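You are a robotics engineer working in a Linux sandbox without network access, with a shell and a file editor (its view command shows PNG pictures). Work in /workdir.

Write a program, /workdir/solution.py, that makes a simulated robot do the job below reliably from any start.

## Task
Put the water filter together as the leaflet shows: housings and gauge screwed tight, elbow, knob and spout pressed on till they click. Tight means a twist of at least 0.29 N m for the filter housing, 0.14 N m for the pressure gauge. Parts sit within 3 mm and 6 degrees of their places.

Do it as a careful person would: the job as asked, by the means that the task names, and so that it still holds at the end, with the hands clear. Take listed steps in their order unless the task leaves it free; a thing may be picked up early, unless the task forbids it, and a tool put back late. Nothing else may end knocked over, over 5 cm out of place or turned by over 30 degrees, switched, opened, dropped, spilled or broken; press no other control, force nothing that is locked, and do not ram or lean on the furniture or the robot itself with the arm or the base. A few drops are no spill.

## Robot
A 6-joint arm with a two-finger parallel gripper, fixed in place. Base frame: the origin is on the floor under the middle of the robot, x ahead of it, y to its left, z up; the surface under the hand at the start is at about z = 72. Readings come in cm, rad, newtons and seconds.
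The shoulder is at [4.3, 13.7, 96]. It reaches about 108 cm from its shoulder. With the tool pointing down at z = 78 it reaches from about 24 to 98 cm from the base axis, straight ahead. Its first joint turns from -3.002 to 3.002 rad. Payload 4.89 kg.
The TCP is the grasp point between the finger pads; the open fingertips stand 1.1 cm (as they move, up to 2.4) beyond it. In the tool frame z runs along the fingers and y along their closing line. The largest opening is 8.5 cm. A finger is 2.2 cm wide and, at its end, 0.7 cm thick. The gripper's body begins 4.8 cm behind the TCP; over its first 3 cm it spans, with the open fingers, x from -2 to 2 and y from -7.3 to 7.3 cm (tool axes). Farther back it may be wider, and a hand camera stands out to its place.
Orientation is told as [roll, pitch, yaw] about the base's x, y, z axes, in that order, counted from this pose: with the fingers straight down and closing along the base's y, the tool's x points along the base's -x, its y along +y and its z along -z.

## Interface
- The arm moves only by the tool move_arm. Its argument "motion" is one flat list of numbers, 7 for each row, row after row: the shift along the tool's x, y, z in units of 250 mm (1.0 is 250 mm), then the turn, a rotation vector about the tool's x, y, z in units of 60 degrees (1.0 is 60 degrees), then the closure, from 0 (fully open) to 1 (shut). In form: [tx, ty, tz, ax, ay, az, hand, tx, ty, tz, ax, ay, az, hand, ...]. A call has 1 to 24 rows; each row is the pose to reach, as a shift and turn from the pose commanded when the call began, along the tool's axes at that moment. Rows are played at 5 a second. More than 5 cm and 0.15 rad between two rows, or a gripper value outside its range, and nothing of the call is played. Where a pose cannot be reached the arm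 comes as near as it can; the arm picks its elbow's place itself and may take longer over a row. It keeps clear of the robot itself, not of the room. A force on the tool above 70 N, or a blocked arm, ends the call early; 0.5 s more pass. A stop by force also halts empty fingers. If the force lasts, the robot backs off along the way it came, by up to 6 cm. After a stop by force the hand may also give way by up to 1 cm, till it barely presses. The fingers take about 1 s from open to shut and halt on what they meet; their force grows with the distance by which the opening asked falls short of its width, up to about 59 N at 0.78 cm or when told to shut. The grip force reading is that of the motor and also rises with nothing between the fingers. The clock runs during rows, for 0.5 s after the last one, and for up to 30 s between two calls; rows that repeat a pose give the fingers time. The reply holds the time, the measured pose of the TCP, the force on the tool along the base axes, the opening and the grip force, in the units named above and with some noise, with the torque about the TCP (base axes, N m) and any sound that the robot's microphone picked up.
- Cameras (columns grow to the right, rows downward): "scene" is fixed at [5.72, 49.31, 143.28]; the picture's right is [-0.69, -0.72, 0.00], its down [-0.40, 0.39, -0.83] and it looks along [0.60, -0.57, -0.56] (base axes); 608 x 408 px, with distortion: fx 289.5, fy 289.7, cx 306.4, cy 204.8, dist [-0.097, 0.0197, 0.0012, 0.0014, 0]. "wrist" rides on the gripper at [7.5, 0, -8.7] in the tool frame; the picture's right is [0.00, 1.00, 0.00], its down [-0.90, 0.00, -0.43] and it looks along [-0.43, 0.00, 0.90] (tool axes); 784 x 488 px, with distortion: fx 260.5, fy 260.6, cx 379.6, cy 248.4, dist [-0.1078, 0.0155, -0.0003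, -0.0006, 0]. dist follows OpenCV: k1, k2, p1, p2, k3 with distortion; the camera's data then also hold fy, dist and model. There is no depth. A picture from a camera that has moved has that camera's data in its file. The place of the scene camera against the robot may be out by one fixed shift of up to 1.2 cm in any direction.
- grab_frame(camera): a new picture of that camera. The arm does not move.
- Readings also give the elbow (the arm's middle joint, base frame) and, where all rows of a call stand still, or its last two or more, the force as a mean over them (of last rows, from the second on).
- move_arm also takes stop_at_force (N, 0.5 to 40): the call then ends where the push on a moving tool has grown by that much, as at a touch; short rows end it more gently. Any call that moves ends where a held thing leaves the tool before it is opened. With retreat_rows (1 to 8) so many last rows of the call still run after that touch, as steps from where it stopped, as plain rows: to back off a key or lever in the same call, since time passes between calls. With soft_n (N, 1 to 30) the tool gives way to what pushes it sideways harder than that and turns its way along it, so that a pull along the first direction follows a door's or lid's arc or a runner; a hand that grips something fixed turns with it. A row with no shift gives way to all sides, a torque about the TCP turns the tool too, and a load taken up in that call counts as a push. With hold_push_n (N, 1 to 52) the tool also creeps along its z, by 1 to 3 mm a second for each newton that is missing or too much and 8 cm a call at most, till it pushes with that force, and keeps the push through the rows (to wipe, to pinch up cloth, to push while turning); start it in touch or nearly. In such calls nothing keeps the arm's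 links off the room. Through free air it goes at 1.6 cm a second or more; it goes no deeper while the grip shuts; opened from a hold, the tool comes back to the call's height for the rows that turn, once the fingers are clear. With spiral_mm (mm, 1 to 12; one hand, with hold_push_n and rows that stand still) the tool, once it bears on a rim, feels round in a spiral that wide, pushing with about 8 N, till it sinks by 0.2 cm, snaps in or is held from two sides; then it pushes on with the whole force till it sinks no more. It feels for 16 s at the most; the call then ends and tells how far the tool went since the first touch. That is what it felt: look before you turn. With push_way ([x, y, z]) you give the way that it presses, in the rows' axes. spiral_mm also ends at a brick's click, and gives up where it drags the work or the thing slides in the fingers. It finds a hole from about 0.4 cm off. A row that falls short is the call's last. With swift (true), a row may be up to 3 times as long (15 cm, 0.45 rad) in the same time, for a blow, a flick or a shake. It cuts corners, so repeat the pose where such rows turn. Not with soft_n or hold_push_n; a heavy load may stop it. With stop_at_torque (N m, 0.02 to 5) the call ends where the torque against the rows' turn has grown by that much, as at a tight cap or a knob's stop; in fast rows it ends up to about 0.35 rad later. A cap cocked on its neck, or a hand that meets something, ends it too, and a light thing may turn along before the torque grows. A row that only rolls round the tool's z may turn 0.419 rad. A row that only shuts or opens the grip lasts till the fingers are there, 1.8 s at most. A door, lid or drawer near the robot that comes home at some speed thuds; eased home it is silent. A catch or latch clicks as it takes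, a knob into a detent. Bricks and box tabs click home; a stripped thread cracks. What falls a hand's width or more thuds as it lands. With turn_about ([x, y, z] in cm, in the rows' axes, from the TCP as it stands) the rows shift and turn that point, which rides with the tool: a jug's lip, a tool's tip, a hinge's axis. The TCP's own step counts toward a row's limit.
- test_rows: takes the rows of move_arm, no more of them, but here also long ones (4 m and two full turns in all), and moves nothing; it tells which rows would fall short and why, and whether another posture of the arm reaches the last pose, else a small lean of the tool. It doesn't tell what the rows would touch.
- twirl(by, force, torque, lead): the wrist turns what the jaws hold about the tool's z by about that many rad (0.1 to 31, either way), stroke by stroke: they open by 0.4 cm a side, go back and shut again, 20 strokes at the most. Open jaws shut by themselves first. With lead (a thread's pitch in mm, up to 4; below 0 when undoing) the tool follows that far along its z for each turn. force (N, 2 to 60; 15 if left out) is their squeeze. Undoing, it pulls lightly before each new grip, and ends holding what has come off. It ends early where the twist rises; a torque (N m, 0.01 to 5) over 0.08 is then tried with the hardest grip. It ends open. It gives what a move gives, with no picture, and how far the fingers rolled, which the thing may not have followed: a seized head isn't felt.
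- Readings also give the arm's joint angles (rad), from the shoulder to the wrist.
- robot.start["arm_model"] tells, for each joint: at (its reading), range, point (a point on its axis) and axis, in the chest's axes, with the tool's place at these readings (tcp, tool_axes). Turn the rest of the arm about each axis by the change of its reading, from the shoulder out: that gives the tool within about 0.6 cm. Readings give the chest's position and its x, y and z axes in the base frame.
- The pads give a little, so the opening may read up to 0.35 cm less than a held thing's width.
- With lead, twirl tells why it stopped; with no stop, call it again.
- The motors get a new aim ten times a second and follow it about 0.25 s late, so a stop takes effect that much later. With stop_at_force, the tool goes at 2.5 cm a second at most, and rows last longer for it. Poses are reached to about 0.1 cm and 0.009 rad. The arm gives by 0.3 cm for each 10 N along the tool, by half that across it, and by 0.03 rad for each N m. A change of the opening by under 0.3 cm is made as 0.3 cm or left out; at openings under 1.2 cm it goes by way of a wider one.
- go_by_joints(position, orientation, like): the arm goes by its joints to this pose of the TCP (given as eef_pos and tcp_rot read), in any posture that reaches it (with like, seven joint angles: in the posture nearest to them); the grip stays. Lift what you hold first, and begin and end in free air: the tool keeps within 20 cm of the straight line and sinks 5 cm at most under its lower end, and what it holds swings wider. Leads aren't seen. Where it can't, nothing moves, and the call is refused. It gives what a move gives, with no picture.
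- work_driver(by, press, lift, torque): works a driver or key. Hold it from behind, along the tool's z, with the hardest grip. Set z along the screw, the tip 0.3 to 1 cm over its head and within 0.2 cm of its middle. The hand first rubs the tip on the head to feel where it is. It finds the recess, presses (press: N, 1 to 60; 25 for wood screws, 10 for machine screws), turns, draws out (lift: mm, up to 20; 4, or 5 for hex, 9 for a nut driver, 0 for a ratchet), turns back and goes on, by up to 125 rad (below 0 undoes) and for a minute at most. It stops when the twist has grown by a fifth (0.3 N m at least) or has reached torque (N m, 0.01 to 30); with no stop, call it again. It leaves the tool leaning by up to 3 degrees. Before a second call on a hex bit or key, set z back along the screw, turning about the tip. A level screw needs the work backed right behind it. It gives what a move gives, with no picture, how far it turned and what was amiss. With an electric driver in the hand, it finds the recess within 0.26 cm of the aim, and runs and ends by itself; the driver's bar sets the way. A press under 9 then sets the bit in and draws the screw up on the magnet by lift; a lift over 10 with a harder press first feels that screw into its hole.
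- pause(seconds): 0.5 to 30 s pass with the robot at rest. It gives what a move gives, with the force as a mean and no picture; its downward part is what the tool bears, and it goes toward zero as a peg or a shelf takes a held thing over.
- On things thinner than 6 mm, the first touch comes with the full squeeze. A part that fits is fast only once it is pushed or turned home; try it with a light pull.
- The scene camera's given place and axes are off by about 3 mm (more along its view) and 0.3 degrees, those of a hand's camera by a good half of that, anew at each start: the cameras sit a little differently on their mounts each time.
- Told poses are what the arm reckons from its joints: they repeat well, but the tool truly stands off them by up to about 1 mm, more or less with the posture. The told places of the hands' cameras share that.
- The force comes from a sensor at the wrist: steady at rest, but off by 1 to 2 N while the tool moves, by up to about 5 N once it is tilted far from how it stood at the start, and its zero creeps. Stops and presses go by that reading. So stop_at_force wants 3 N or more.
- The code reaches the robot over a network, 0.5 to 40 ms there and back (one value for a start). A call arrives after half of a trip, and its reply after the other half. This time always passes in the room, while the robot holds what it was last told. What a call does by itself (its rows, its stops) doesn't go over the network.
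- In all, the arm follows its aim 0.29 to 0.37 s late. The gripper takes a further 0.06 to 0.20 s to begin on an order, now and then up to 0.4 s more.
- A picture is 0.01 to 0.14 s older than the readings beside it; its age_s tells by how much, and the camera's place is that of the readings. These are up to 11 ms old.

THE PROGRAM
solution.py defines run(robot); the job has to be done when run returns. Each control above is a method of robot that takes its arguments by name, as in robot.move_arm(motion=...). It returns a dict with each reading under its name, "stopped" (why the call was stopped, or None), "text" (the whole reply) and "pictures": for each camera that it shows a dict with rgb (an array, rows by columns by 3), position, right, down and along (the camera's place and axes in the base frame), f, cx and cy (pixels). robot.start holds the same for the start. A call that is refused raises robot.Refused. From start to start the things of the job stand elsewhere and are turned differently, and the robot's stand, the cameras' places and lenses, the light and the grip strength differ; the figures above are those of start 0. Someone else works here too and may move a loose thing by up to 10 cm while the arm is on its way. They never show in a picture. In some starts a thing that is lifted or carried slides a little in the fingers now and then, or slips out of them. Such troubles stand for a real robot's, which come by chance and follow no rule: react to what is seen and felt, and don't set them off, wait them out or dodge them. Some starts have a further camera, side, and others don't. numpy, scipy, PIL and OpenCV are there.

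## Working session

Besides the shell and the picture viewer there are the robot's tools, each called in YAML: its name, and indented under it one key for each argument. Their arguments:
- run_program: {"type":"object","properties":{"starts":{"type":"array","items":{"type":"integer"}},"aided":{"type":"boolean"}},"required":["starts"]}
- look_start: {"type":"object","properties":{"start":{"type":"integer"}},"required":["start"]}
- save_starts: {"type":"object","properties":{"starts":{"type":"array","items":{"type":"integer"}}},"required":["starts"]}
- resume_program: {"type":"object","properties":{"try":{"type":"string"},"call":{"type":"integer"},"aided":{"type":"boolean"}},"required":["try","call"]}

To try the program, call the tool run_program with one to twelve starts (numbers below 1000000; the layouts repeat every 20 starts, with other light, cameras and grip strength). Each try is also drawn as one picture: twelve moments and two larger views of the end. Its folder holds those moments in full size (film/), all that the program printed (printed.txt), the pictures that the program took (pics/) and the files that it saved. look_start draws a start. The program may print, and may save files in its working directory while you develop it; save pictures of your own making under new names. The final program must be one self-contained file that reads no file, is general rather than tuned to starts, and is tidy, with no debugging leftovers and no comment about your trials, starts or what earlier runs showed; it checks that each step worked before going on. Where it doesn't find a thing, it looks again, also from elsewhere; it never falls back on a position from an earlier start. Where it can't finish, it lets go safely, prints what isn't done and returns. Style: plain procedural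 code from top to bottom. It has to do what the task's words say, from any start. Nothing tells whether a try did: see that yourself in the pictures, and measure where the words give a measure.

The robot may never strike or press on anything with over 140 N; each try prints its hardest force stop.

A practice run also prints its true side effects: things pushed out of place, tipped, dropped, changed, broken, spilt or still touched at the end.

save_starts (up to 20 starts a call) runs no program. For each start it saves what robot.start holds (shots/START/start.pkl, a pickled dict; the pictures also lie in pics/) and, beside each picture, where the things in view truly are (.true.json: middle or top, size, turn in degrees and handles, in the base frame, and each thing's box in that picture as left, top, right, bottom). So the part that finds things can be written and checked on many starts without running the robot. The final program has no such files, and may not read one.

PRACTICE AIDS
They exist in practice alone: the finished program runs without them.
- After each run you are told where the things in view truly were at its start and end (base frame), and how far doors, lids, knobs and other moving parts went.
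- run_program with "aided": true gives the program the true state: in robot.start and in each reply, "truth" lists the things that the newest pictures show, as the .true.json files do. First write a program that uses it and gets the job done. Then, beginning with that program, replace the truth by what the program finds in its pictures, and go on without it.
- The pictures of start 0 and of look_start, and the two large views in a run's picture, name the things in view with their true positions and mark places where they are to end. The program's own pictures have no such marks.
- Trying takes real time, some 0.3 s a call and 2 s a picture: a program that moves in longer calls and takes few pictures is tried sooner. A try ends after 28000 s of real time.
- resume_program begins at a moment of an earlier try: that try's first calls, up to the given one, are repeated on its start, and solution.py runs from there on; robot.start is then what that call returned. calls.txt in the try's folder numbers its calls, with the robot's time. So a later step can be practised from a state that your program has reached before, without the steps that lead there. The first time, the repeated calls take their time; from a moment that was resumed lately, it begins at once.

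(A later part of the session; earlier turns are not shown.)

```bash
cd /workdir && wc -l src/* && cat src/i_run*
```

```text
  203 src/a_geometry.py
   60 src/b_arm.py
  279 src/c_vision.py
  333 src/d_find.py
  175 src/e_move.py
  194 src/f_look.py
  258 src/g_grasp.py
  214 src/h_fit.py
  204 src/i_run.py
 1920 total
# ---------------------------------------------------------------- the job

MOST_SETBACKS = 6
REST_PLACE = (58, 10, 108)


def seat_plan(part, step):
    """A grasp with which the part can go straight onto its seat, or None.

    The spout is held from above and across its hook, so that the pads turn it to a known direction.
    """
    height = ENTRY["seal"] + 1.2 if step.kind == "seal" else LANDING[step.kind]
    goals = [seat_pose(step, height, yaw) for yaw in ([0.0] if step.kind in KEYED else YAWS)]
    most_lean = np.pi if step.kind in ("knob", "elbow") else 14 * DEG
    handles = slice({"spout": 1, "seal": 16 * (part.pose[2, 2] > 0.9)}.get(step.kind))
    return plan(part, goals, ENTRY[step.kind] + HOVER - height, most_lean, handles)


def moving_plan(part):
    """A grasp with which the part can go to a free place just as it rests now, or None."""
    return plan(part, moved_poses(part))


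def table_plan(part, goals):
    """A grasp and a goal on the table; where the fingers are in the way, the part is let go just over it."""
    return plan(part, goals) or plan(part, [shift(z=0.7) @ goal for goal in goals])


def upright_plan(part, step):
    """A grasp and a goal that stand the part up, or None. The spout can only stand on its stud."""
    turns = np.arange(-135, 136, 15) * DEG
    if part.kind == "spout":
        return plan(part, [seat_pose(step, LANDING["spout"], yaw) for yaw in turns[3:-3]], handles=slice(1, 3))
    return table_plan(part, table_poses(part, [UPRIGHT], heading(world.base @ step.home) + turns))


def leads_on(part, step, pose):
    """Whether the part, were it at this pose, could be put on or stood up in one go."""
    now, part.pose = part.pose, pose
    found = seat_plan(part, step) or upright_plan(part, step)
    part.pose = now
    return bool(found)


def lying_plan(part, step):
    """A grasp and a goal that lay the part down so that it can be stood up next, or None."""
    for yaws in ((0, np.pi), (np.pi / 2, -np.pi / 2), YAWS[3::6]):
        goals, useless = table_poses(part, [LYING, LYING.T], yaws), part.pose
        while True:
            goals = [goal for goal in goals if (abs(goal - useless) > (0.3, 0.3, 0.3, 2)).any()]
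            found = table_plan(part, goals)
            if not found:
                break
            if leads_on(part, step, shift(z=TABLE - lowest_point(part.kind, found[1])) @ found[1]):
                return found
            useless = found[1]
    return None


def yaw_on_seat(step, goal):
    return heading(np.linalg.inv(world.base @ step.home) @ goal)


def restage(part, step, views):
    """Moves the part to where it is easier to take. Tells whether it could."""
    found = None if part.kind == "seal" else upright_plan(part, step) or lying_plan(part, step)
    found = found or moving_plan(part)
    if found:
        grasp, goal = found
        pick(part, grasp, views)
        if part.kind == "spout" and goal[2, 2] > 0.9:
            bring_over(step, yaw_on_seat(step, goal))
            slide_on(step)
            let_go()
            part.pose = seat_pose(step, LANDING["spout"], yaw_on_seat(step, goal)) @ PARKED_LEAN
        else:
            set_down(goal)
    return bool(found)


def make_room(part):
    """Moves the nearest neighbour out of the part's way, if that is what hinders a grasp. Tells whether it did."""
    everything, points = world.parts, spread_points(part)
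    near = [other for other in everything if other is not part and distance(points, solids_of([other])).min() < 10]
    world.parts = [other for other in everything if not any(other is neighbour for neighbour in near)]
    hindered = near and moving_plan(part)
    world.parts = everything
    for other in sorted(near, key=lambda other: distance(points, solids_of([other])).min()) if hindered else []:
        if moving_plan(other):
            views = inspect(other)
            found = moving_plan(other)
            if found:
                pick(other, found[0], views)
                set_down(found[1])
                return True
    return False


def handiness(part, step):
    """Ranks equal parts; one that has fallen near the seat comes first, as it is in the way."""
    if distance(spread_points(part), [post(4.0, BASE_TOP, 90, *seat_pose(step, 0)[:2, 3])]).min() < 0:
        return 4
    return 3 if seat_plan(part, step) else 2 if upright_plan(part, step) else 1 if moving_plan(part) else 0


def fetch(step):
    """Gets a part for the step into the hand, held so that it can go straight on. Returns its turn on the seat."""
    parts = [part for part in world.parts if part.kind == step.kind]
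    if not parts:
        raise Setback(f"no {step.kind} is to be seen")
    if len(parts) > 1:
        parts.sort(key=lambda part: -handiness(part, step))
    part = parts[world.setbacks // 2 % len(parts)]
    for _ in range(8):
        views = inspect(part)
        found = seat_plan(part, step)
        if found:
            pick(part, found[0], views)
            return yaw_on_seat(step, found[1])
        if not (restage(part, step, views) or make_room(part) or push_clear(part)):
            raise Setback(f"the {step.kind} cannot be gripped")
    raise Setback(f"the {step.kind} cannot be brought upright")


def put_on(step):
    """Brings a part for the step onto its seat and keeps hold of it."""
    follow_base()
    yaw = fetch(step)
    world.turned = 0.0
    if step.kind == "spout" and on_seat(arm.held, step):
        move(holding_at(seat_pose(step, LANDING["spout"] + 0.2)))
    elif step.kind == "seal":
        bring_over(step, yaw)
        feel(at_height(LANDING["seal"] - 0.4), 3.0, 0.15)
    else:
        bring_over(step, yaw)
        slide_on(step)


def do_step(step):
    """Carries out one step of the leaflet; a part that already sits on the seat only has to be made fast."""
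    seated = [part for part in world.parts if on_seat(part, step)]
    if step.kind in PRESSED or not seated:
        put_on(step)
        seated = [arm.held]
    if step.kind in PRESSED:
        press_home(step)
    if step.kind in THREADS and arm.held:
        play([about(seat_pose(step, 0)[:3, 3], -6 * DEG * Z) @ arm.pose])
        let_go(THREADS[step.kind].width + 0.7, 0)
    elif arm.held:
        let_go(1.4 if step.kind == "seal" else None)
    world.parts = [part for part in world.parts if part is not seated[0]]
    if step.kind == "seal":
        seat_seal(step, seated[0])
    elif step.kind in THREADS:
        screw_home(step)
    world.done.append(step)
    world.seat_tried = False


def begin(robot):
    vars(world).update(base=shift(500), low=np.array([0, -200]), high=np.array([200, 200]), trays=[], leaflet=[],
                       parts=[], done=[], failed_grasps=[], doubted_places=[], mount=np.eye(4), seat_tried=False,
                       turned=0.0, setbacks=0)
    vars(arm).update(robot=robot, held=None, heard="", opening=min(robot.start["gripper_width"], FULL_OPENING))
    note(robot.start)
    arm.pose = arm.measured
    arm.camera_seat = np.linalg.inv(arm.pose) @ told_pose(robot.grab_frame(camera="wrist")["pictures"]["wrist"])


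def withdraw():
    """Rises clear of everything and empties the hand; the spout, which stands only on its stud, is left there."""
    if arm.held and on_seat(arm.held, STEPS[-1]):
        let_go()
    elif holding() and not arm.held:
        set_opening(min(arm.reply["gripper_width"] + 0.8, FULL_OPENING))
    if not posture(arm.pose[None]).reachable[0]:
        move(shift(*2.5 * unit(REST_PLACE - arm.pose[:3, 3])) @ arm.pose)
    ways = leg(arm.pose, shift(z=max(100 - arm.pose[2, 3], 0)) @ arm.pose, 2.0)
    play(ways[np.cumprod(posture(ways).reachable) > 0])
    if arm.held:
        put_away()


def run(robot):
    begin(robot)
    while len(world.done) < len(STEPS) and world.setbacks < MOST_SETBACKS:
        try:
            if world.setbacks or not world.done:
                withdraw()
                survey()
            do_step(STEPS[len(world.done)])
            world.setbacks = 0
        except (Setback, robot.Refused) as trouble:
            print(f"Step {len(world.done) + 1}: {trouble}")
            world.setbacks += 1
    try:
        withdraw()
        travel(tool_pose(REST_PLACE))
    except (Setback, robot.Refused) as trouble:
        print(f"While clearing the hand: {trouble}")
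    missing = [step.kind for step in STEPS[len(world.done):]]
    print("Not fitted: " + ", ".join(missing) if missing else "The water filter is put together.")
```

```bash
cd /workdir && cp sol.py solution.py && cat src/a_geometry.py src/b_arm.py
```

```text
"""Puts the water filter together. Lengths are in cm, angles in rad, poses are 4 x 4 matrices."""
from functools import lru_cache
from itertools import product
from types import SimpleNamespace

import cv2
import numpy as np
from scipy.ndimage import gaussian_filter1d, map_coordinates
from scipy.spatial.transform import Rotation

# ---------------------------------------------------------------- geometry

X, Y, Z = np.eye(3)
DEG = np.pi / 180
YAWS = np.arange(24) * 15 * DEG
CHANCE = np.random.default_rng(0)


def shift(x=0.0, y=0.0, z=0.0):
    pose = np.eye(4)
    pose[:3, 3] = x, y, z
    return pose


def turn(vector):
    pose = np.eye(4)
    pose[:3, :3] = Rotation.from_rotvec(vector).as_matrix()
    return pose


def about(point, vector):
    return shift(*point) @ turn(vector) @ shift(*-np.asarray(point))


def apply(pose, points):
    return np.asarray(points) @ pose[:3, :3].T + pose[:3, 3]


def unit(vectors):
    return vectors / np.maximum(np.linalg.norm(vectors, axis=-1, keepdims=True), 1e-9)


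def wrap(angle):
    return (angle + np.pi) % (2 * np.pi) - np.pi


def ramp(value, low, high):
    return np.clip((value - low) / (high - low), 0, 1)


def heading(pose):
    return np.arctan2(pose[1, 0], pose[0, 0])


def grid(*axes):
    return np.stack(np.meshgrid(*axes, indexing="ij"), -1).astype(float)


def circle(count):
    angles = np.arange(count) * 2 * np.pi / count
    return np.c_[np.cos(angles), np.sin(angles), np.zeros(count)]


# A solid is a pose and half sizes: (radius, half length) for a rod, three of them for a block.

def rod(start, end, radius):
    start, end = np.array(start, float), np.array(end, float)
    pose = shift(*(start + end) / 2)
    pose[:3, :3] = Rotation.align_vectors([unit(end - start)], [Z])[0].as_matrix()
    return pose, np.array([radius, np.linalg.norm(end - start) / 2])


def post(radius, foot, top, x=0.0, y=0.0):
    return rod((x, y, foot), (x, y, top), radius)


def block(low, high):
    low, high = np.array(low, float), np.array(high, float)
    return shift(*(low + high) / 2), (high - low) / 2


def tube(points, radius):
    return [rod(a, b, radius) for a, b in zip(points, points[1:])]


def placed(pose, solids):
    return [(pose @ own, half) for own, half in solids]


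def distance(points, solids, limit=12.0):
    """Signed distance from each point to the nearest solid, up to the limit."""
    nearest = np.full(points.shape[:-1], limit)
    low, high = points.reshape(-1, 3).min(0), points.reshape(-1, 3).max(0)
    for pose, half in solids:
        if np.linalg.norm(pose[:3, 3] - pose[:3, 3].clip(low, high)) > np.linalg.norm(half) + limit:
            continue
        x, y, z = np.moveaxis(abs((points - pose[:3, 3]) @ pose[:3, :3]), -1, 0)
        over = [np.hypot(x, y) - half[0]] if len(half) == 2 else [x - half[0], y - half[1]]
        over.append(z - half[-1])
        outside = np.sqrt(sum(np.maximum(gap, 0) ** 2 for gap in over))
        nearest = np.minimum(nearest, outside + np.minimum(np.maximum.reduce(over), 0))
    return nearest


def corners(solid, count=16):
    pose, half = solid
    if len(half) == 3:
        return apply(pose, np.array(list(product((-1, 0, 1), repeat=3))) * half)
    return apply(pose, np.vstack([circle(count) * half[0] + end * half[1] * Z for end in (-1, 0, 1)]))


def outline_points(solids):
    return np.vstack([corners(solid) for solid in solids])


# ---------------------------------------------------------------- the things

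TABLE = 72.0
TABLE_WIDTH, TABLE_DEPTH = 96.3, 79.0
LEAFLET_WIDTH, LEAFLET_DEPTH, LEAFLET_HEIGHT, LEAFLET_LEAN = 42.0, 19.3, 26.5, 15.0

# The base and the trays are described with x to the back, y to the left and true heights.
NECKS = [(2.7, 8.8), (2.7, 0.0), (2.7, -8.8)]
PORTS = {"elbow": (-4.5, 11.2), "gauge": (-4.5, 4.4), "knob": (-4.5, -4.4), "spout": (-4.5, -11.2)}
BASE_TOP, NECK_TOP, SPIGOT_TOP, FLANGE_TOP, STUD_TOP = 75.5, 77.0, 78.8, 75.8, 76.9
BASE_BODY = [block((-7, -14, TABLE), (7, 14, BASE_TOP))]
BASE_STUDS = [post(0.5, BASE_TOP, STUD_TOP, *port) for port in PORTS.values()]
BASE_NECKS = [post(radius, BASE_TOP, top, *neck) for neck in NECKS
              for radius, top in ((2.25, NECK_TOP), (0.6, SPIGOT_TOP))]
BASE_MARKS = ([post(1.09, BASE_TOP - 0.02, BASE_TOP + 0.05, *port) for port in PORTS.values()]
              + [post(0.278, SPIGOT_TOP, SPIGOT_TOP + 0.02, *neck) for neck in NECKS])
TRAY = [block((-15, -11.5, TABLE), (15, 11.5, 72.6))]
TRAY += [block((x - 0.4, -11.5, TABLE), (x + 0.4, 11.5, 73.5)) for x in (-14.6, 14.6)]
TRAY += [block((-15, y - 0.4, TABLE), (15, y + 0.4, 73.5)) for y in (-11.1, 11.1)]
TRAY_PEGS = [post(0.5, TABLE, 73.9, x, y) for x, y in ((-1.3, 5.4), (-1.3, -7.6), (-8.3, 5.4))]

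# A part has its origin in the middle of its mouth, z along its axis and x toward its outlet.
HOOK = [np.array([2.75 - 2.75 * np.cos(a), 0, 10.5 + 2.75 * np.sin(a)]) for a in np.linspace(0, np.pi, 9)]
RING = [point * 2.65 + 0.25 * Z for point in circle(16)]
CARTRIDGES = ["sediment", "carbon", "softener"]
PRESSED = ["knob", "elbow", "spout"]
SHAPES = {
    "seal": tube(RING + RING[:1], 0.25),
    "housing": [post(2.8, 0, 12.9)],
    "gauge": [post(2.0, 1.4, 3.4), post(0.85, 0, 1.4)],
    "knob": [post(1.5, 0, 2.2)],
    "elbow": [post(1.0, 0, 3.2), rod((0, 0, 2.4), (2.0, 0, 2.4), 0.75)],
    "spout": [post(1.1, 0, 2.6)] + tube([2.6 * Z] + HOOK + [HOOK[-1] - 0.8 * Z], 0.5),
    **{kind: [post(1.95, 0, 10.5)] for kind in CARTRIDGES},
}


def step_of(kind, place, height, yaw=0.0):
    return SimpleNamespace(kind=kind, place=place, home=shift(*place, height) @ turn(yaw * Z))


# The leaflet's steps in their order, each with the pose on the base where the part ends.
STEPS = [step_of("seal", neck, BASE_TOP) for neck in NECKS]
STEPS += [step_of(kind, neck, 77.05) for kind, neck in zip(CARTRIDGES, NECKS)]
STEPS += [step_of("housing", neck, 76.0) for neck in NECKS]
STEPS += [step_of(kind, PORTS[kind], FLANGE_TOP, yaw)
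          for kind, yaw in (("gauge", 0), ("knob", 0), ("elbow", np.pi / 2), ("spout", np.pi))]

# Heights of a part's mouth: where it first meets the base or what is on it, and where it comes to rest by itself.
ENTRY = {"housing": 87.6, **dict.fromkeys(["seal"] + CARTRIDGES, SPIGOT_TOP), **dict.fromkeys(PORTS, STUD_TOP)}
LANDING = {"seal": 77.1, "housing": 76.9, "gauge": 76.5, **dict.fromkeys(PRESSED, 75.9),
           **dict.fromkeys(CARTRIDGES, 77.05)}
PARKED_LEAN = turn(5 * DEG * Y)

# What the program knows of the arm and of the room at this moment.
arm = SimpleNamespace()
world = SimpleNamespace()


def solids_of(parts):
    return [solid for part in parts for solid in placed(part.pose, SHAPES[part.kind])]


def middle(kind):
    points = outline_points(SHAPES[kind])
    return (points.min(0) + points.max(0)) / 2


def lowest_point(kind, pose):
    return outline_points(placed(pose, SHAPES[kind]))[:, 2].min()


def centre(part):
    return apply(part.pose, middle(part.kind))


def base_solids():
    return placed(world.base, BASE_BODY + BASE_NECKS + BASE_STUDS)


def seat_pose(step, height, yaw=0.0):
    return world.base @ shift(z=height - step.home[2, 3]) @ step.home @ turn(yaw * Z)


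def fitted():
    return [SimpleNamespace(kind=step.kind, pose=world.base @ step.home) for step in world.done]


# ---------------------------------------------------------------- the arm's shape and reach

SHOULDER = np.array([6.0, 0.0, 96.0])
UPPER_ARM, FOREARM, SIDE_OFFSET, WRIST_LINK, WRIST_TO_TCP = 42.5, 39.2, 13.3, 10.0, 24.2
ROLL_LIMIT = 2.98
FULL_OPENING = 8.5
DOWN = np.diag([-1.0, 1.0, -1.0, 1.0])


def tip_depth(opening):
    """How far the fingertips stand beyond the TCP."""
    return 1.1 + 5.7 * (np.sqrt(1 - ((opening / 2 - 0.5) / 5.7) ** 2) - 0.755)


@lru_cache(maxsize=None)
def hand_spheres(opening):
    """Rows of x, y, z and radius in the tool frame: fingers first, then the body and the camera."""
    tip, inner = tip_depth(opening), opening / 2
    finger = [(x, inner + y, tip, 0) for x in (-1.1, 0, 1.1) for y in (0, 0.7)]
    for back, radius in ((0.4, 0.38), (0.95, 0.45), (1.55, 0.54), (2.25, 0.63), (3.0, 0.7)):
        finger += [(x * (1.1 - radius), inner + radius, tip - back, radius) for x in (-1, 0, 1)]
    joint = np.array([inner + 2.3, tip - 4.9])
    knuckle = np.array([5.45 + 0.15 * opening, -6.75 - 0.38 * opening])
    for y, z in [(inner + 1.2, tip - 4.0), *np.linspace(joint, knuckle, 4)]:
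        finger += [(x, y, z, 0.9) for x in (-0.45, 0.45)]
    for y, z in np.linspace((inner + 0.9, tip - 5.2), (1.3, -8.0), 3):
        finger += [(x, y, z, 1.0) for x in (-1, 1)]
    body = [(0, y, z, 2.0) for y in (-1.8, 0, 1.8) for z in (-6.8, -9.2)]
    body += [(x, y, -11.3, 1.0) for x, y, _ in circle(12) * 2.75]
    body += [(0, 0, z, 4.0) for z in (-14.5, -17.5, -21.0, -24.2)]
    body += [(x, y, z, 0.7) for x in (6.8, 9.3) for y in (-0.7, 0.7) for z in (-8.8, -11.1)]
    body += [(8.0, 0, -10.0, 1.6), (5.0, 0, -12.0, 1.3), (-4.4, 0, -9.5, 1.3), (-4.4, 0, -11.7, 1.3)]
    body += [(-5.25, y, z, 0.5) for y in (-0.85, 0.85) for z in (-8.65, -10.6, -12.55)]
    return np.array(finger + [(x, -y, z, r) for x, y, z, r in finger] + body, float)


def posture(poses):
    """Inverse kinematics of the elbow-up posture: reachability, joint angles and spheres on the arm."""
    wrist = poses[:, :3, 3] - WRIST_TO_TCP * poses[:, :3, 2] - SHOULDER
    span = np.maximum(np.hypot(wrist[:, 0], wrist[:, 1]), SIDE_OFFSET + 1)
    pan = np.arctan2(wrist[:, 1], wrist[:, 0]) - np.arcsin(SIDE_OFFSET / span)
    ahead, left = np.c_[np.cos(pan), np.sin(pan), 0 * pan], np.c_[-np.sin(pan), np.cos(pan), 0 * pan]
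    local = np.stack([ahead, left, 0 * ahead + Z], 1) @ (poses @ DOWN)[:, :3, :3]
    pitch, roll = np.arctan2(local[:, 0, 2], local[:, 2, 2]), -np.arctan2(local[:, 1, 0], local[:, 1, 1])
    out = np.sqrt(span ** 2 - SIDE_OFFSET ** 2) - WRIST_LINK * np.cos(pitch)
    rise = wrist[:, 2] + WRIST_LINK * np.sin(pitch)
    bend = np.arccos(np.clip((out ** 2 + rise ** 2 - UPPER_ARM ** 2 - FOREARM ** 2) / (2 * UPPER_ARM * FOREARM), -1, 1))
    lift = np.arctan2(out, rise) - np.arctan2(FOREARM * np.sin(bend), UPPER_ARM + FOREARM * np.cos(bend))
    reachable = (bend > 0.3) & (out > 24) & (abs(roll) < ROLL_LIMIT)
    elbow = SHOULDER + UPPER_ARM * (np.sin(lift)[:, None] * ahead + np.cos(lift)[:, None] * Z)
    joint = SHOULDER + out[:, None] * ahead + rise[:, None] * Z
    links = [elbow + (joint - elbow) * share for share in (0, 0.4, 0.6, 0.8)]
    links += [joint + side * left for side in (-2.0, 2.0, 7.5, SIDE_OFFSET)]
    links.append((joint + SIDE_OFFSET * left + wrist + SHOULDER) / 2)
    return SimpleNamespace(reachable=reachable, pan=pan, bend=bend, roll=roll, links=np.stack(links, 1))


LINK_RADII = np.array([7.0, 4.5, 4.5, 4.5, 4.5, 4.5, 4.5, 4.8, 4.5])
```

```bash
cd /workdir && cat src/f_look.py src/h_fit.py
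```

```text
# ---------------------------------------------------------------- looking

SURVEY_PLACES = [(61, -18), (61, 10), (61, 36), (78, 33), (80, 8), (80, -18)]
SURVEY_HEIGHT = 106.0
USUAL_SPOTS = [(-12, -36), (12, -36), (-6, 30)]
FURTHER_SPOTS = [(-26, 28), (16, 34), (8, 8), (8, -8), (18, -24), (0, -46), (-26, -36), (-24, -4)]
SURE_ON_SEAT = {"spout": 0.72}


def look():
    camera = arm.robot.grab_frame(camera="wrist")["pictures"]["wrist"]
    return make_view(camera, told_pose(camera) @ np.linalg.inv(arm.camera_seat), arm.reply["gripper_width"])


def look_from(pose):
    travel(pose)
    return look()


def look_past_fingers(pose):
    """Shut fingers hide the least; they shut only where they have room."""
    travel(pose)
    set_opening(0)
    return look()


def visible_share(view, targets, solids):
    sight = targets + np.arange(1.5, 25, 0.7)[:, None, None] * unit(camera_pose(view)[:3, 3] - targets)
    free = (sample(view.hand, project(view, targets), 1) == 0) & (distance(sight, solids, 1.0).min(0) > 0.2)
    return free.mean()


def viewpoints(targets, count, but=None, height=92.0):
    """Tool poses that show the target points unhidden, from near by and from different sides."""
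    spot, solids, options = targets.mean(0), obstacles(but), []
    for x, y, spin in product((-12, -5, 2, 9, 16), (-14, -7, 0, 7, 14), np.array([0, -50, 50, -100, 100]) * DEG):
        pose = tool_pose((spot[0] + x, spot[1] + y, height), spin)
        view = SimpleNamespace(**{**vars(world.sample_view), "told": pose @ arm.camera_seat})
        eye, along = view.told[:3, 3], view.told[:3, 2]
        if unit(spot - eye) @ along > 0.75:
            nearness = 25 / np.linalg.norm(spot - eye)
            options.append((pose, unit(spot - eye), visible_share(view, targets, solids) ** 2 * nearness * (1 - 0.08 * abs(spin))))
    gaps = clearance(np.array([option[0] for option in options]), np.vstack([moving_spheres(0), moving_spheres(7)]), obstacles())
    options, chosen = [option for option, gap in zip(options, gaps) if gap > 2], []
    for _ in range(count if options else 0):
        chosen.append(max(options, key=lambda option: option[2] * min(
            [0.9] + [np.linalg.norm(option[1] - other[1]) for other in chosen])))
    return sorted([option[0] for option in chosen], key=lambda pose: heading(pose @ DOWN))


def look_around(targets, count, but=None, height=92.0):
    return [look_past_fingers(pose) for pose in viewpoints(targets, count, but, height)]


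def look_at_spots(spots):
    """One view of each of these spots on the table, which are given from the base."""
    return [view for x, y in spots
            for view in look_around(apply(world.base, circle(8) * 9 + (x, y, TABLE + 1)), 1, height=96)]


def missing_kinds():
    kinds = [step.kind for step in STEPS[len(world.done):]]
    for part in world.parts:
        kinds.remove(part.kind)
    return sorted(kinds, key=FINDING_ORDER.index)


def find_missing(views, leniency=0.0):
    for kind in missing_kinds():
        part = find_part(kind, views, world.parts, world.low, world.high, leniency)
        world.parts += [part] if part else []


def survey():
    """Looks over the whole table and finds the room, the base and all loose parts.

    Once a part has been on its way to its seat, it is mostly looked for there first.
    """
    views = [look_past_fingers(tool_pose((x, y, SURVEY_HEIGHT))) for x, y in SURVEY_PLACES]
    world.sample_view = views[0]
    learn_colour_cast(views)
    world.base = find_base(views)
    find_room(views)
    find_trays(views)
    views += calibrate_camera()
    world.base_as_seen, _ = base_from_above()
    views += look_at_spots(USUAL_SPOTS + FURTHER_SPOTS * (world.setbacks > 1))
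    seat_first = world.seat_tried and world.setbacks % 3 > 0
    world.parts = find_on_seat(STEPS[len(world.done)], views) if seat_first else []
    find_missing(views)
    find_missing(views)
    if missing_kinds() and world.setbacks < 2:
        views += look_at_spots(FURTHER_SPOTS)
        find_missing(views)
    find_missing(views, leniency=0.15)


def on_seat(part, step):
    offset = apply(np.linalg.inv(world.base @ step.home), part.pose[:3, 3])
    centred = np.hypot(*offset[:2]) < (2.0 if step.kind == "seal" else 0.8)
    return part.kind == step.kind and centred and -0.4 < offset[2] < 1.8 and part.pose[2, 2] > 0.87


def seated_poses(step):
    """The ways in which the step's part may sit on its seat; a seal often hangs aslant on its neck."""
    if step.kind == "seal":
        return [seat_pose(step, BASE_TOP)] + [seat_pose(step, BASE_TOP + 1.05, yaw) @ shift(offset) @ turn(22 * DEG * Y)
                                              for yaw, offset in product(YAWS, (0.2, 0.6, 1.0, 1.4))]
    lean = PARKED_LEAN if step.kind == "spout" else np.eye(4)
    heights = [LANDING[step.kind]] if step.kind in PRESSED else [LANDING[step.kind], step.home[2, 3]]
    yaws = np.arange(0, 360, 4) * DEG if step.kind in KEYED else [0.0]
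    return [seat_pose(step, height, yaw) @ lean for height, yaw in product(heights, yaws)]


def find_on_seat(step, views):
    """A list of the step's part if it sits on its seat, else an empty one."""
    parts = [SimpleNamespace(kind=step.kind, pose=pose) for pose in seated_poses(step)]
    parts.sort(key=lambda part: -agreement(PATCHES[guise(part)], part.pose, views, [view.hand for view in views]))
    for part in parts[:10]:
        part.merit = fit_resting(part, views, world.leaflet + base_solids()[:1] + solids_of(fitted()), 0.5)
    parts = [part for part in parts[:10] if part.merit > SURE_ON_SEAT.get(step.kind, 0.6) and on_seat(part, step)]
    return sorted(parts, key=lambda part: part.merit)[-1:]


def base_from_above():
    """The base's pose as it shows from one and the same place over it, and how surely."""
    place = apply(world.base, (-2, 0, 103))
    view = look_past_fingers(tool_pose((min(place[0], 86), *place[1:])))
    return fit_base(world.base, [view], 0.6)


def follow_base():
    """The base is loose and creeps while it is worked on."""
    seen, support = base_from_above()
    if support < 0.3 or np.linalg.norm((seen - world.base_as_seen)[:3, 3]) > 0.7:
        raise Setback("the base is not where it was")
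    world.base, world.base_as_seen = seen @ np.linalg.inv(world.base_as_seen) @ world.base, seen


def calibrate_camera():
    """Views of the base's marks with the hand turned each way tell how the camera sits on it."""
    poses = [tool_pose(apply(world.base, (x, y, 94)), spin * DEG)
             for x, y, spin in ((-3, -6, -95), (-6, 0, -45), (-7, 0, 0), (-6, 0, 45), (-3, 6, 95), (-14, 0, 150))]
    gaps = clearance(np.array(poses), moving_spheres(0), obstacles())
    views = [look_from(pose) for pose, gap in zip(poses, gaps) if gap > 2]
    world.base, _ = fit_base(world.base, views, 0.6, calibrate=not world.done)
    return views


def around(part):
    """The solids that may hide some of this part."""
    return world.leaflet + base_solids() + solids_of([other for other in world.parts if other is not part] + fitted())


def find_near(part, views, radius):
    step, others = STEPS[len(world.done)], [other for other in world.parts if other is not part]
    if on_seat(part, step):
        return (find_on_seat(step, views) or [None])[0]
    place = centre(part)[:2]
    return find_part(part.kind, views, others, place - radius, place + radius, hints=[part.pose])


def still_there(part, views, view):
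    """Refines the part's pose with one more view and tells whether that view bears it out."""
    before, others = centre(part), around(part)
    fit_resting(part, views + [view], others, 0.4)
    hidden = visible_share(view, spread_points(part), others) < 0.3
    shows = agreement(PATCHES[guise(part)], part.pose, [view], masks_for(part, [view], others)) > 0.35 * part.score
    return np.linalg.norm(centre(part) - before) < 0.6 and (shows or hidden)


def spread_points(part):
    points = outline_points(solids_of([part]))
    return points[::len(points) // 24 + 1]


def inspect(part):
    """Looks at a loose part from near by and brings its pose up to date. Returns the views."""
    for _ in range(3):
        views, before = look_around(spread_points(part), 3, part), centre(part)
        found = find_near(part, views, 12) if views else None
        if not found:
            break
        vars(part).update(vars(found))
        if np.linalg.norm(centre(part) - before) < 4:
            evidence = MOUTH_EVIDENCE.get(part.kind)
            if evidence and evidence(part, views, masks_for(part, views, around(part))) < 0:
                part.pose = part.pose @ about(middle(part.kind), np.pi * X)
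            sunk = floor_under(spread_points(part)).min() - lowest_point(part.kind, part.pose)
            part.pose = shift(z=np.clip(sunk - 0.12, 0, 0.2)) @ part.pose
            return views
    raise Setback(f"the {part.kind} is not where it was")


# ---------------------------------------------------------------- fitting the parts

HOVER = 3.5
THREADS = {"housing": SimpleNamespace(pitch=0.3, torque=0.48, notch=1 * DEG, width=5.6, height=11.6, lean=0.0),
           "gauge": SimpleNamespace(pitch=0.175, torque=0.24, notch=3 * DEG, width=4.0, height=2.6, lean=20 * DEG)}


def mouth_height():
    return (arm.measured @ arm.held.grip)[2, 3]


def at_height(height):
    """The present tool pose, raised or lowered to put the held part's mouth at this height."""
    return shift(z=height - (arm.pose @ arm.held.grip)[2, 3]) @ arm.pose


def bring_over(step, yaw):
    """Carries the held part to just over its seat."""
    lift()
    hover, world.seat_tried = seat_pose(step, ENTRY[step.kind] + HOVER, yaw), True
    check_grip(look_from(holding_at(hover)))
    settle(holding_at(hover))


def aim_mouth(place):
    """Brings the held part's mouth to this place, as closely as the arm's play allows."""
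    for gain in (1.0, 0.6, 0.5):
        miss = place - (arm.measured @ arm.held.grip)[:3, 3]
        if np.linalg.norm(miss * (1, 1, 0.3)) < 0.07:
            return
        move(shift(*miss * (gain * 0.7, gain * 0.7, gain)) @ arm.pose)


def slide_on(step):
    """Lowers the held part onto its seat; where it catches on the rim, the tool feels round for the hole."""
    entry, rest = ENTRY[step.kind], LANDING[step.kind]
    low_enough = min((entry + rest) / 2, rest + 1.5)
    if not feel(at_height(entry + 0.35), 4.0, 0.4):
        aim_mouth(seat_pose(step, entry + 0.35)[:3, 3])
    for width in (6, 11, 0):
        for height, pace in ((max(entry - 0.6, rest), 0.12), (rest + 0.6, 0.5), (rest - 0.8, 0.12)):
            if mouth_height() > height + 0.1 and feel(at_height(height), 4.0, pace):
                break
        else:
            raise Setback(f"the {step.kind} has missed its seat")
        if mouth_height() < low_enough:
            return
        if width:
            press_down([arm.pose] * 2, 6, spiral_mm=width)
            if mouth_height() < low_enough or arm.heard:
                return
    raise Setback(f"the {step.kind} does not go onto its seat")


def centre_seal(step, offset):
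    """Nudges a seal that has caught on its neck toward the middle from all sides, with the open fingers."""
    set_opening(7.5)
    seat, first = seat_pose(step, BASE_TOP + tip_depth(7.5))[:3, 3], np.arctan2(offset[1], offset[0])
    for angle in np.array([90, 0, 45, 135]) * DEG:
        spin = wrap(2 * (first + angle)) / 2
        travel(tool_pose(seat + offset + 4.5 * Z, spin))
        feel(tool_pose(seat + offset - 0.3 * Z, spin), 3.5, 0.25)
        pose, offset = tool_pose((*seat[:2], arm.measured[2, 3] + 0.1), spin), 0
        for side in (-1.0, 1.0):
            feel(pose @ shift(y=side), 6.0, 0.25)
        move(pose @ shift(z=-4.5))


def push_seal_down(step):
    """Pushes a seal down its neck with the open fingers. Tells whether they feel it on its seat all round."""
    set_opening(4.9)
    seated, good = seat_pose(step, BASE_TOP + 0.48 + tip_depth(4.9))[:3, 3], 0
    for spin in np.array([0, 90, 45, -45, 20, -70]) * DEG:
        travel(tool_pose(seated + 3.5 * Z, spin))
        feel(tool_pose(seated - 0.45 * Z, spin), 7.0, 0.25)
        good = good + 1 if abs(arm.measured[2, 3] - seated[2]) < 0.25 else 0
        back_away(3.5)
        if good == 2:
            return True
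    return False


def seat_seal(step, seal):
    offset = (centre(seal) - seat_pose(step, 0)[:3, 3]) * (1, 1, 0)
    for attempt in range(3):
        if attempt or np.linalg.norm(offset) > 0.3:
            centre_seal(step, 0.6 * offset * (attempt == 0))
        if push_seal_down(step):
            return
    raise Setback("the seal is not on its seat")


def press_till_click():
    """Bears down harder and harder, giving way sideways, till there is a click or the hand slides. Tells if it clicked."""
    zero, height = np.array(arm.reply["contact_force"]), arm.measured[2, 3]
    for _ in range(36):
        force = arm.reply["contact_force"] - zero
        if arm.heard or force[2] > 60 or arm.measured[2, 3] < height - 0.45:
            break
        move(shift(*0.012 * (force[:2] - force[:2].clip(-3, 3)), -0.12) @ arm.pose)
    ease_off(zero[2], 4)
    ease_off(zero[2], 4 if arm.heard else 0)
    return bool(arm.heard)


def holds_fast():
    """Whether the held part withstands a light pull."""
    pose = arm.pose
    fast = feel(shift(z=0.4) @ pose, 6.0, 0.08)
    move(pose)
    return fast


def press_on_top(step):
    """Lets go of the part and presses on its top with the shut fingertips. Tells if it clicked."""
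    part = arm.held
    let_go()
    part.pose = seat_pose(step, LANDING[step.kind])
    top = apply(part.pose, 2 * SHAPES[step.kind][0][1][1] * Z)
    poses = np.array([tool_pose(top, spin, lean) @ shift(z=-tip_depth(0))
                      for spin in YAWS for lean in [0 * X, *circle(8) * 5 * DEG]])
    gaps = clearance(poses, moving_spheres(0), obstacles(but=part))
    pose = poses[np.argmin(awkwardness(poses) + 100 * (1 + poses[:, 2, 2]) + 3 * np.maximum(1 - gaps, 0))]
    set_opening(0)
    travel(shift(z=2) @ pose)
    clicked = feel(shift(z=-0.5) @ pose, 3.0, 0.2) and press_till_click()
    back_away()
    return clicked


def press_home(step):
    """Presses the held part on. If it slides in the fingers before it clicks, it is pressed from above."""
    if not (press_till_click() or holds_fast() or step.kind != "spout" and press_on_top(step)):
        raise Setback(f"the {step.kind} does not click")


def twist():
    return arm.reply["moment"][2]


def on_thread(step, spin, turned):
    """The tool pose that holds a threaded part once it has been turned this far; it may lean away from the housings."""
    thread = THREADS[step.kind]
    mouth = max(LANDING[step.kind] - thread.pitch * turned / (2 * np.pi), step.home[2, 3])
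    pose = tool_pose(seat_pose(step, mouth + thread.height)[:3, 3], spin, apply(turn(spin * Z), -thread.lean * Y))
    return pose @ shift(z=1.1 - tip_depth(thread.width))


def free_sweep(step):
    """The widest range of spins, up to nearly half a turn, in which the hand has room around the seated part."""
    spins = heading(world.base) + np.arange(-170, 171, 2) * DEG
    poses = np.array([on_thread(step, spin, np.inf) for spin in spins])
    width = THREADS[step.kind].width
    gaps = np.minimum(*(clearance(poses, moving_spheres(opening), obstacles()) for opening in (width, width + 0.7)))
    ranges = [(first, last) for first in range(len(spins)) for last in range(first + 5, min(first + 81, len(spins)))
              if gaps[first:last + 1].min() > 0.6]
    if not ranges:
        raise Setback(f"there is no room to turn the {step.kind}")
    first, last = max(ranges, key=lambda ends: ends[1] - ends[0] - 0.01 * abs(sum(ends) - len(spins)))
    return spins[first], spins[last]


def stroke(step, start, end, slow=False, **limits):
    """Swings the hand between two states, each a spin and an angle that the part has been turned."""
    pace = ROW_TURN if slow or THREADS[step.kind].lean else ROW_ROLL
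    states = np.linspace(start, end, int(abs(end[0] - start[0]) / pace) + 2)
    return play([on_thread(step, *state) for state in states], **limits)


def loosen_grip(thread):
    """Opens the fingers and returns what the twist reads with nothing held."""
    set_opening(thread.width + 0.7)
    play([arm.pose] * 3)
    return twist()


def screw_home(step):
    """Runs the part down its thread in long strokes, then tightens it notch by notch while reading the twist."""
    thread = THREADS[step.kind]
    full = (LANDING[step.kind] - step.home[2, 3]) / thread.pitch * 2 * np.pi
    low, high = free_sweep(step)
    spin, limit, snug_until, zero, tight = high, world.turned + 1.5 * full, 0.0, None, False
    if np.linalg.norm((on_thread(step, high, 0) - arm.pose)[:3, 3]) > 3:
        set_opening(thread.width + 1.3)
        travel(on_thread(step, high, world.turned) @ shift(z=-APPROACH))
    settle(on_thread(step, high, world.turned))
    while not tight and world.turned < limit:
        turned = world.turned
        if spin < low + thread.notch:
            set_opening(thread.width + 0.7)
            stroke(step, (spin, turned), (high, turned))
            spin, zero = high, None
        if turned < snug_until:
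            zero = loosen_grip(thread) if zero is None else zero
            set_opening(thread.width - 0.9)
            angle = thread.notch
            stroke(step, (spin, turned), (spin - angle, turned + angle))
            resisting, tight = twist() - zero > 0.08, twist() - zero > thread.torque
        else:
            set_opening(thread.width - 0.45)
            free = full - 40 * DEG - turned
            angle, near_end, zero = min(spin - low, max(free, 30 * DEG)), free < 20 * DEG, None
            resisting = not stroke(step, (spin, turned), (spin - angle, turned + angle), near_end,
                                   stop_at_torque=0.12 if near_end else 0.3)
            if resisting:
                angle = (spin - lean_and_spin(arm.pose)[1] + 0.3) % (2 * np.pi) - 0.3
        spin, world.turned = spin - angle, turned + angle
        snug_until = world.turned + 12 * DEG if resisting else snug_until
    set_opening(thread.width + 0.7)
    back_away()
    if not tight or world.turned < full - np.pi / 2:
        raise Setback(f"the {step.kind} did not run down its thread")
```

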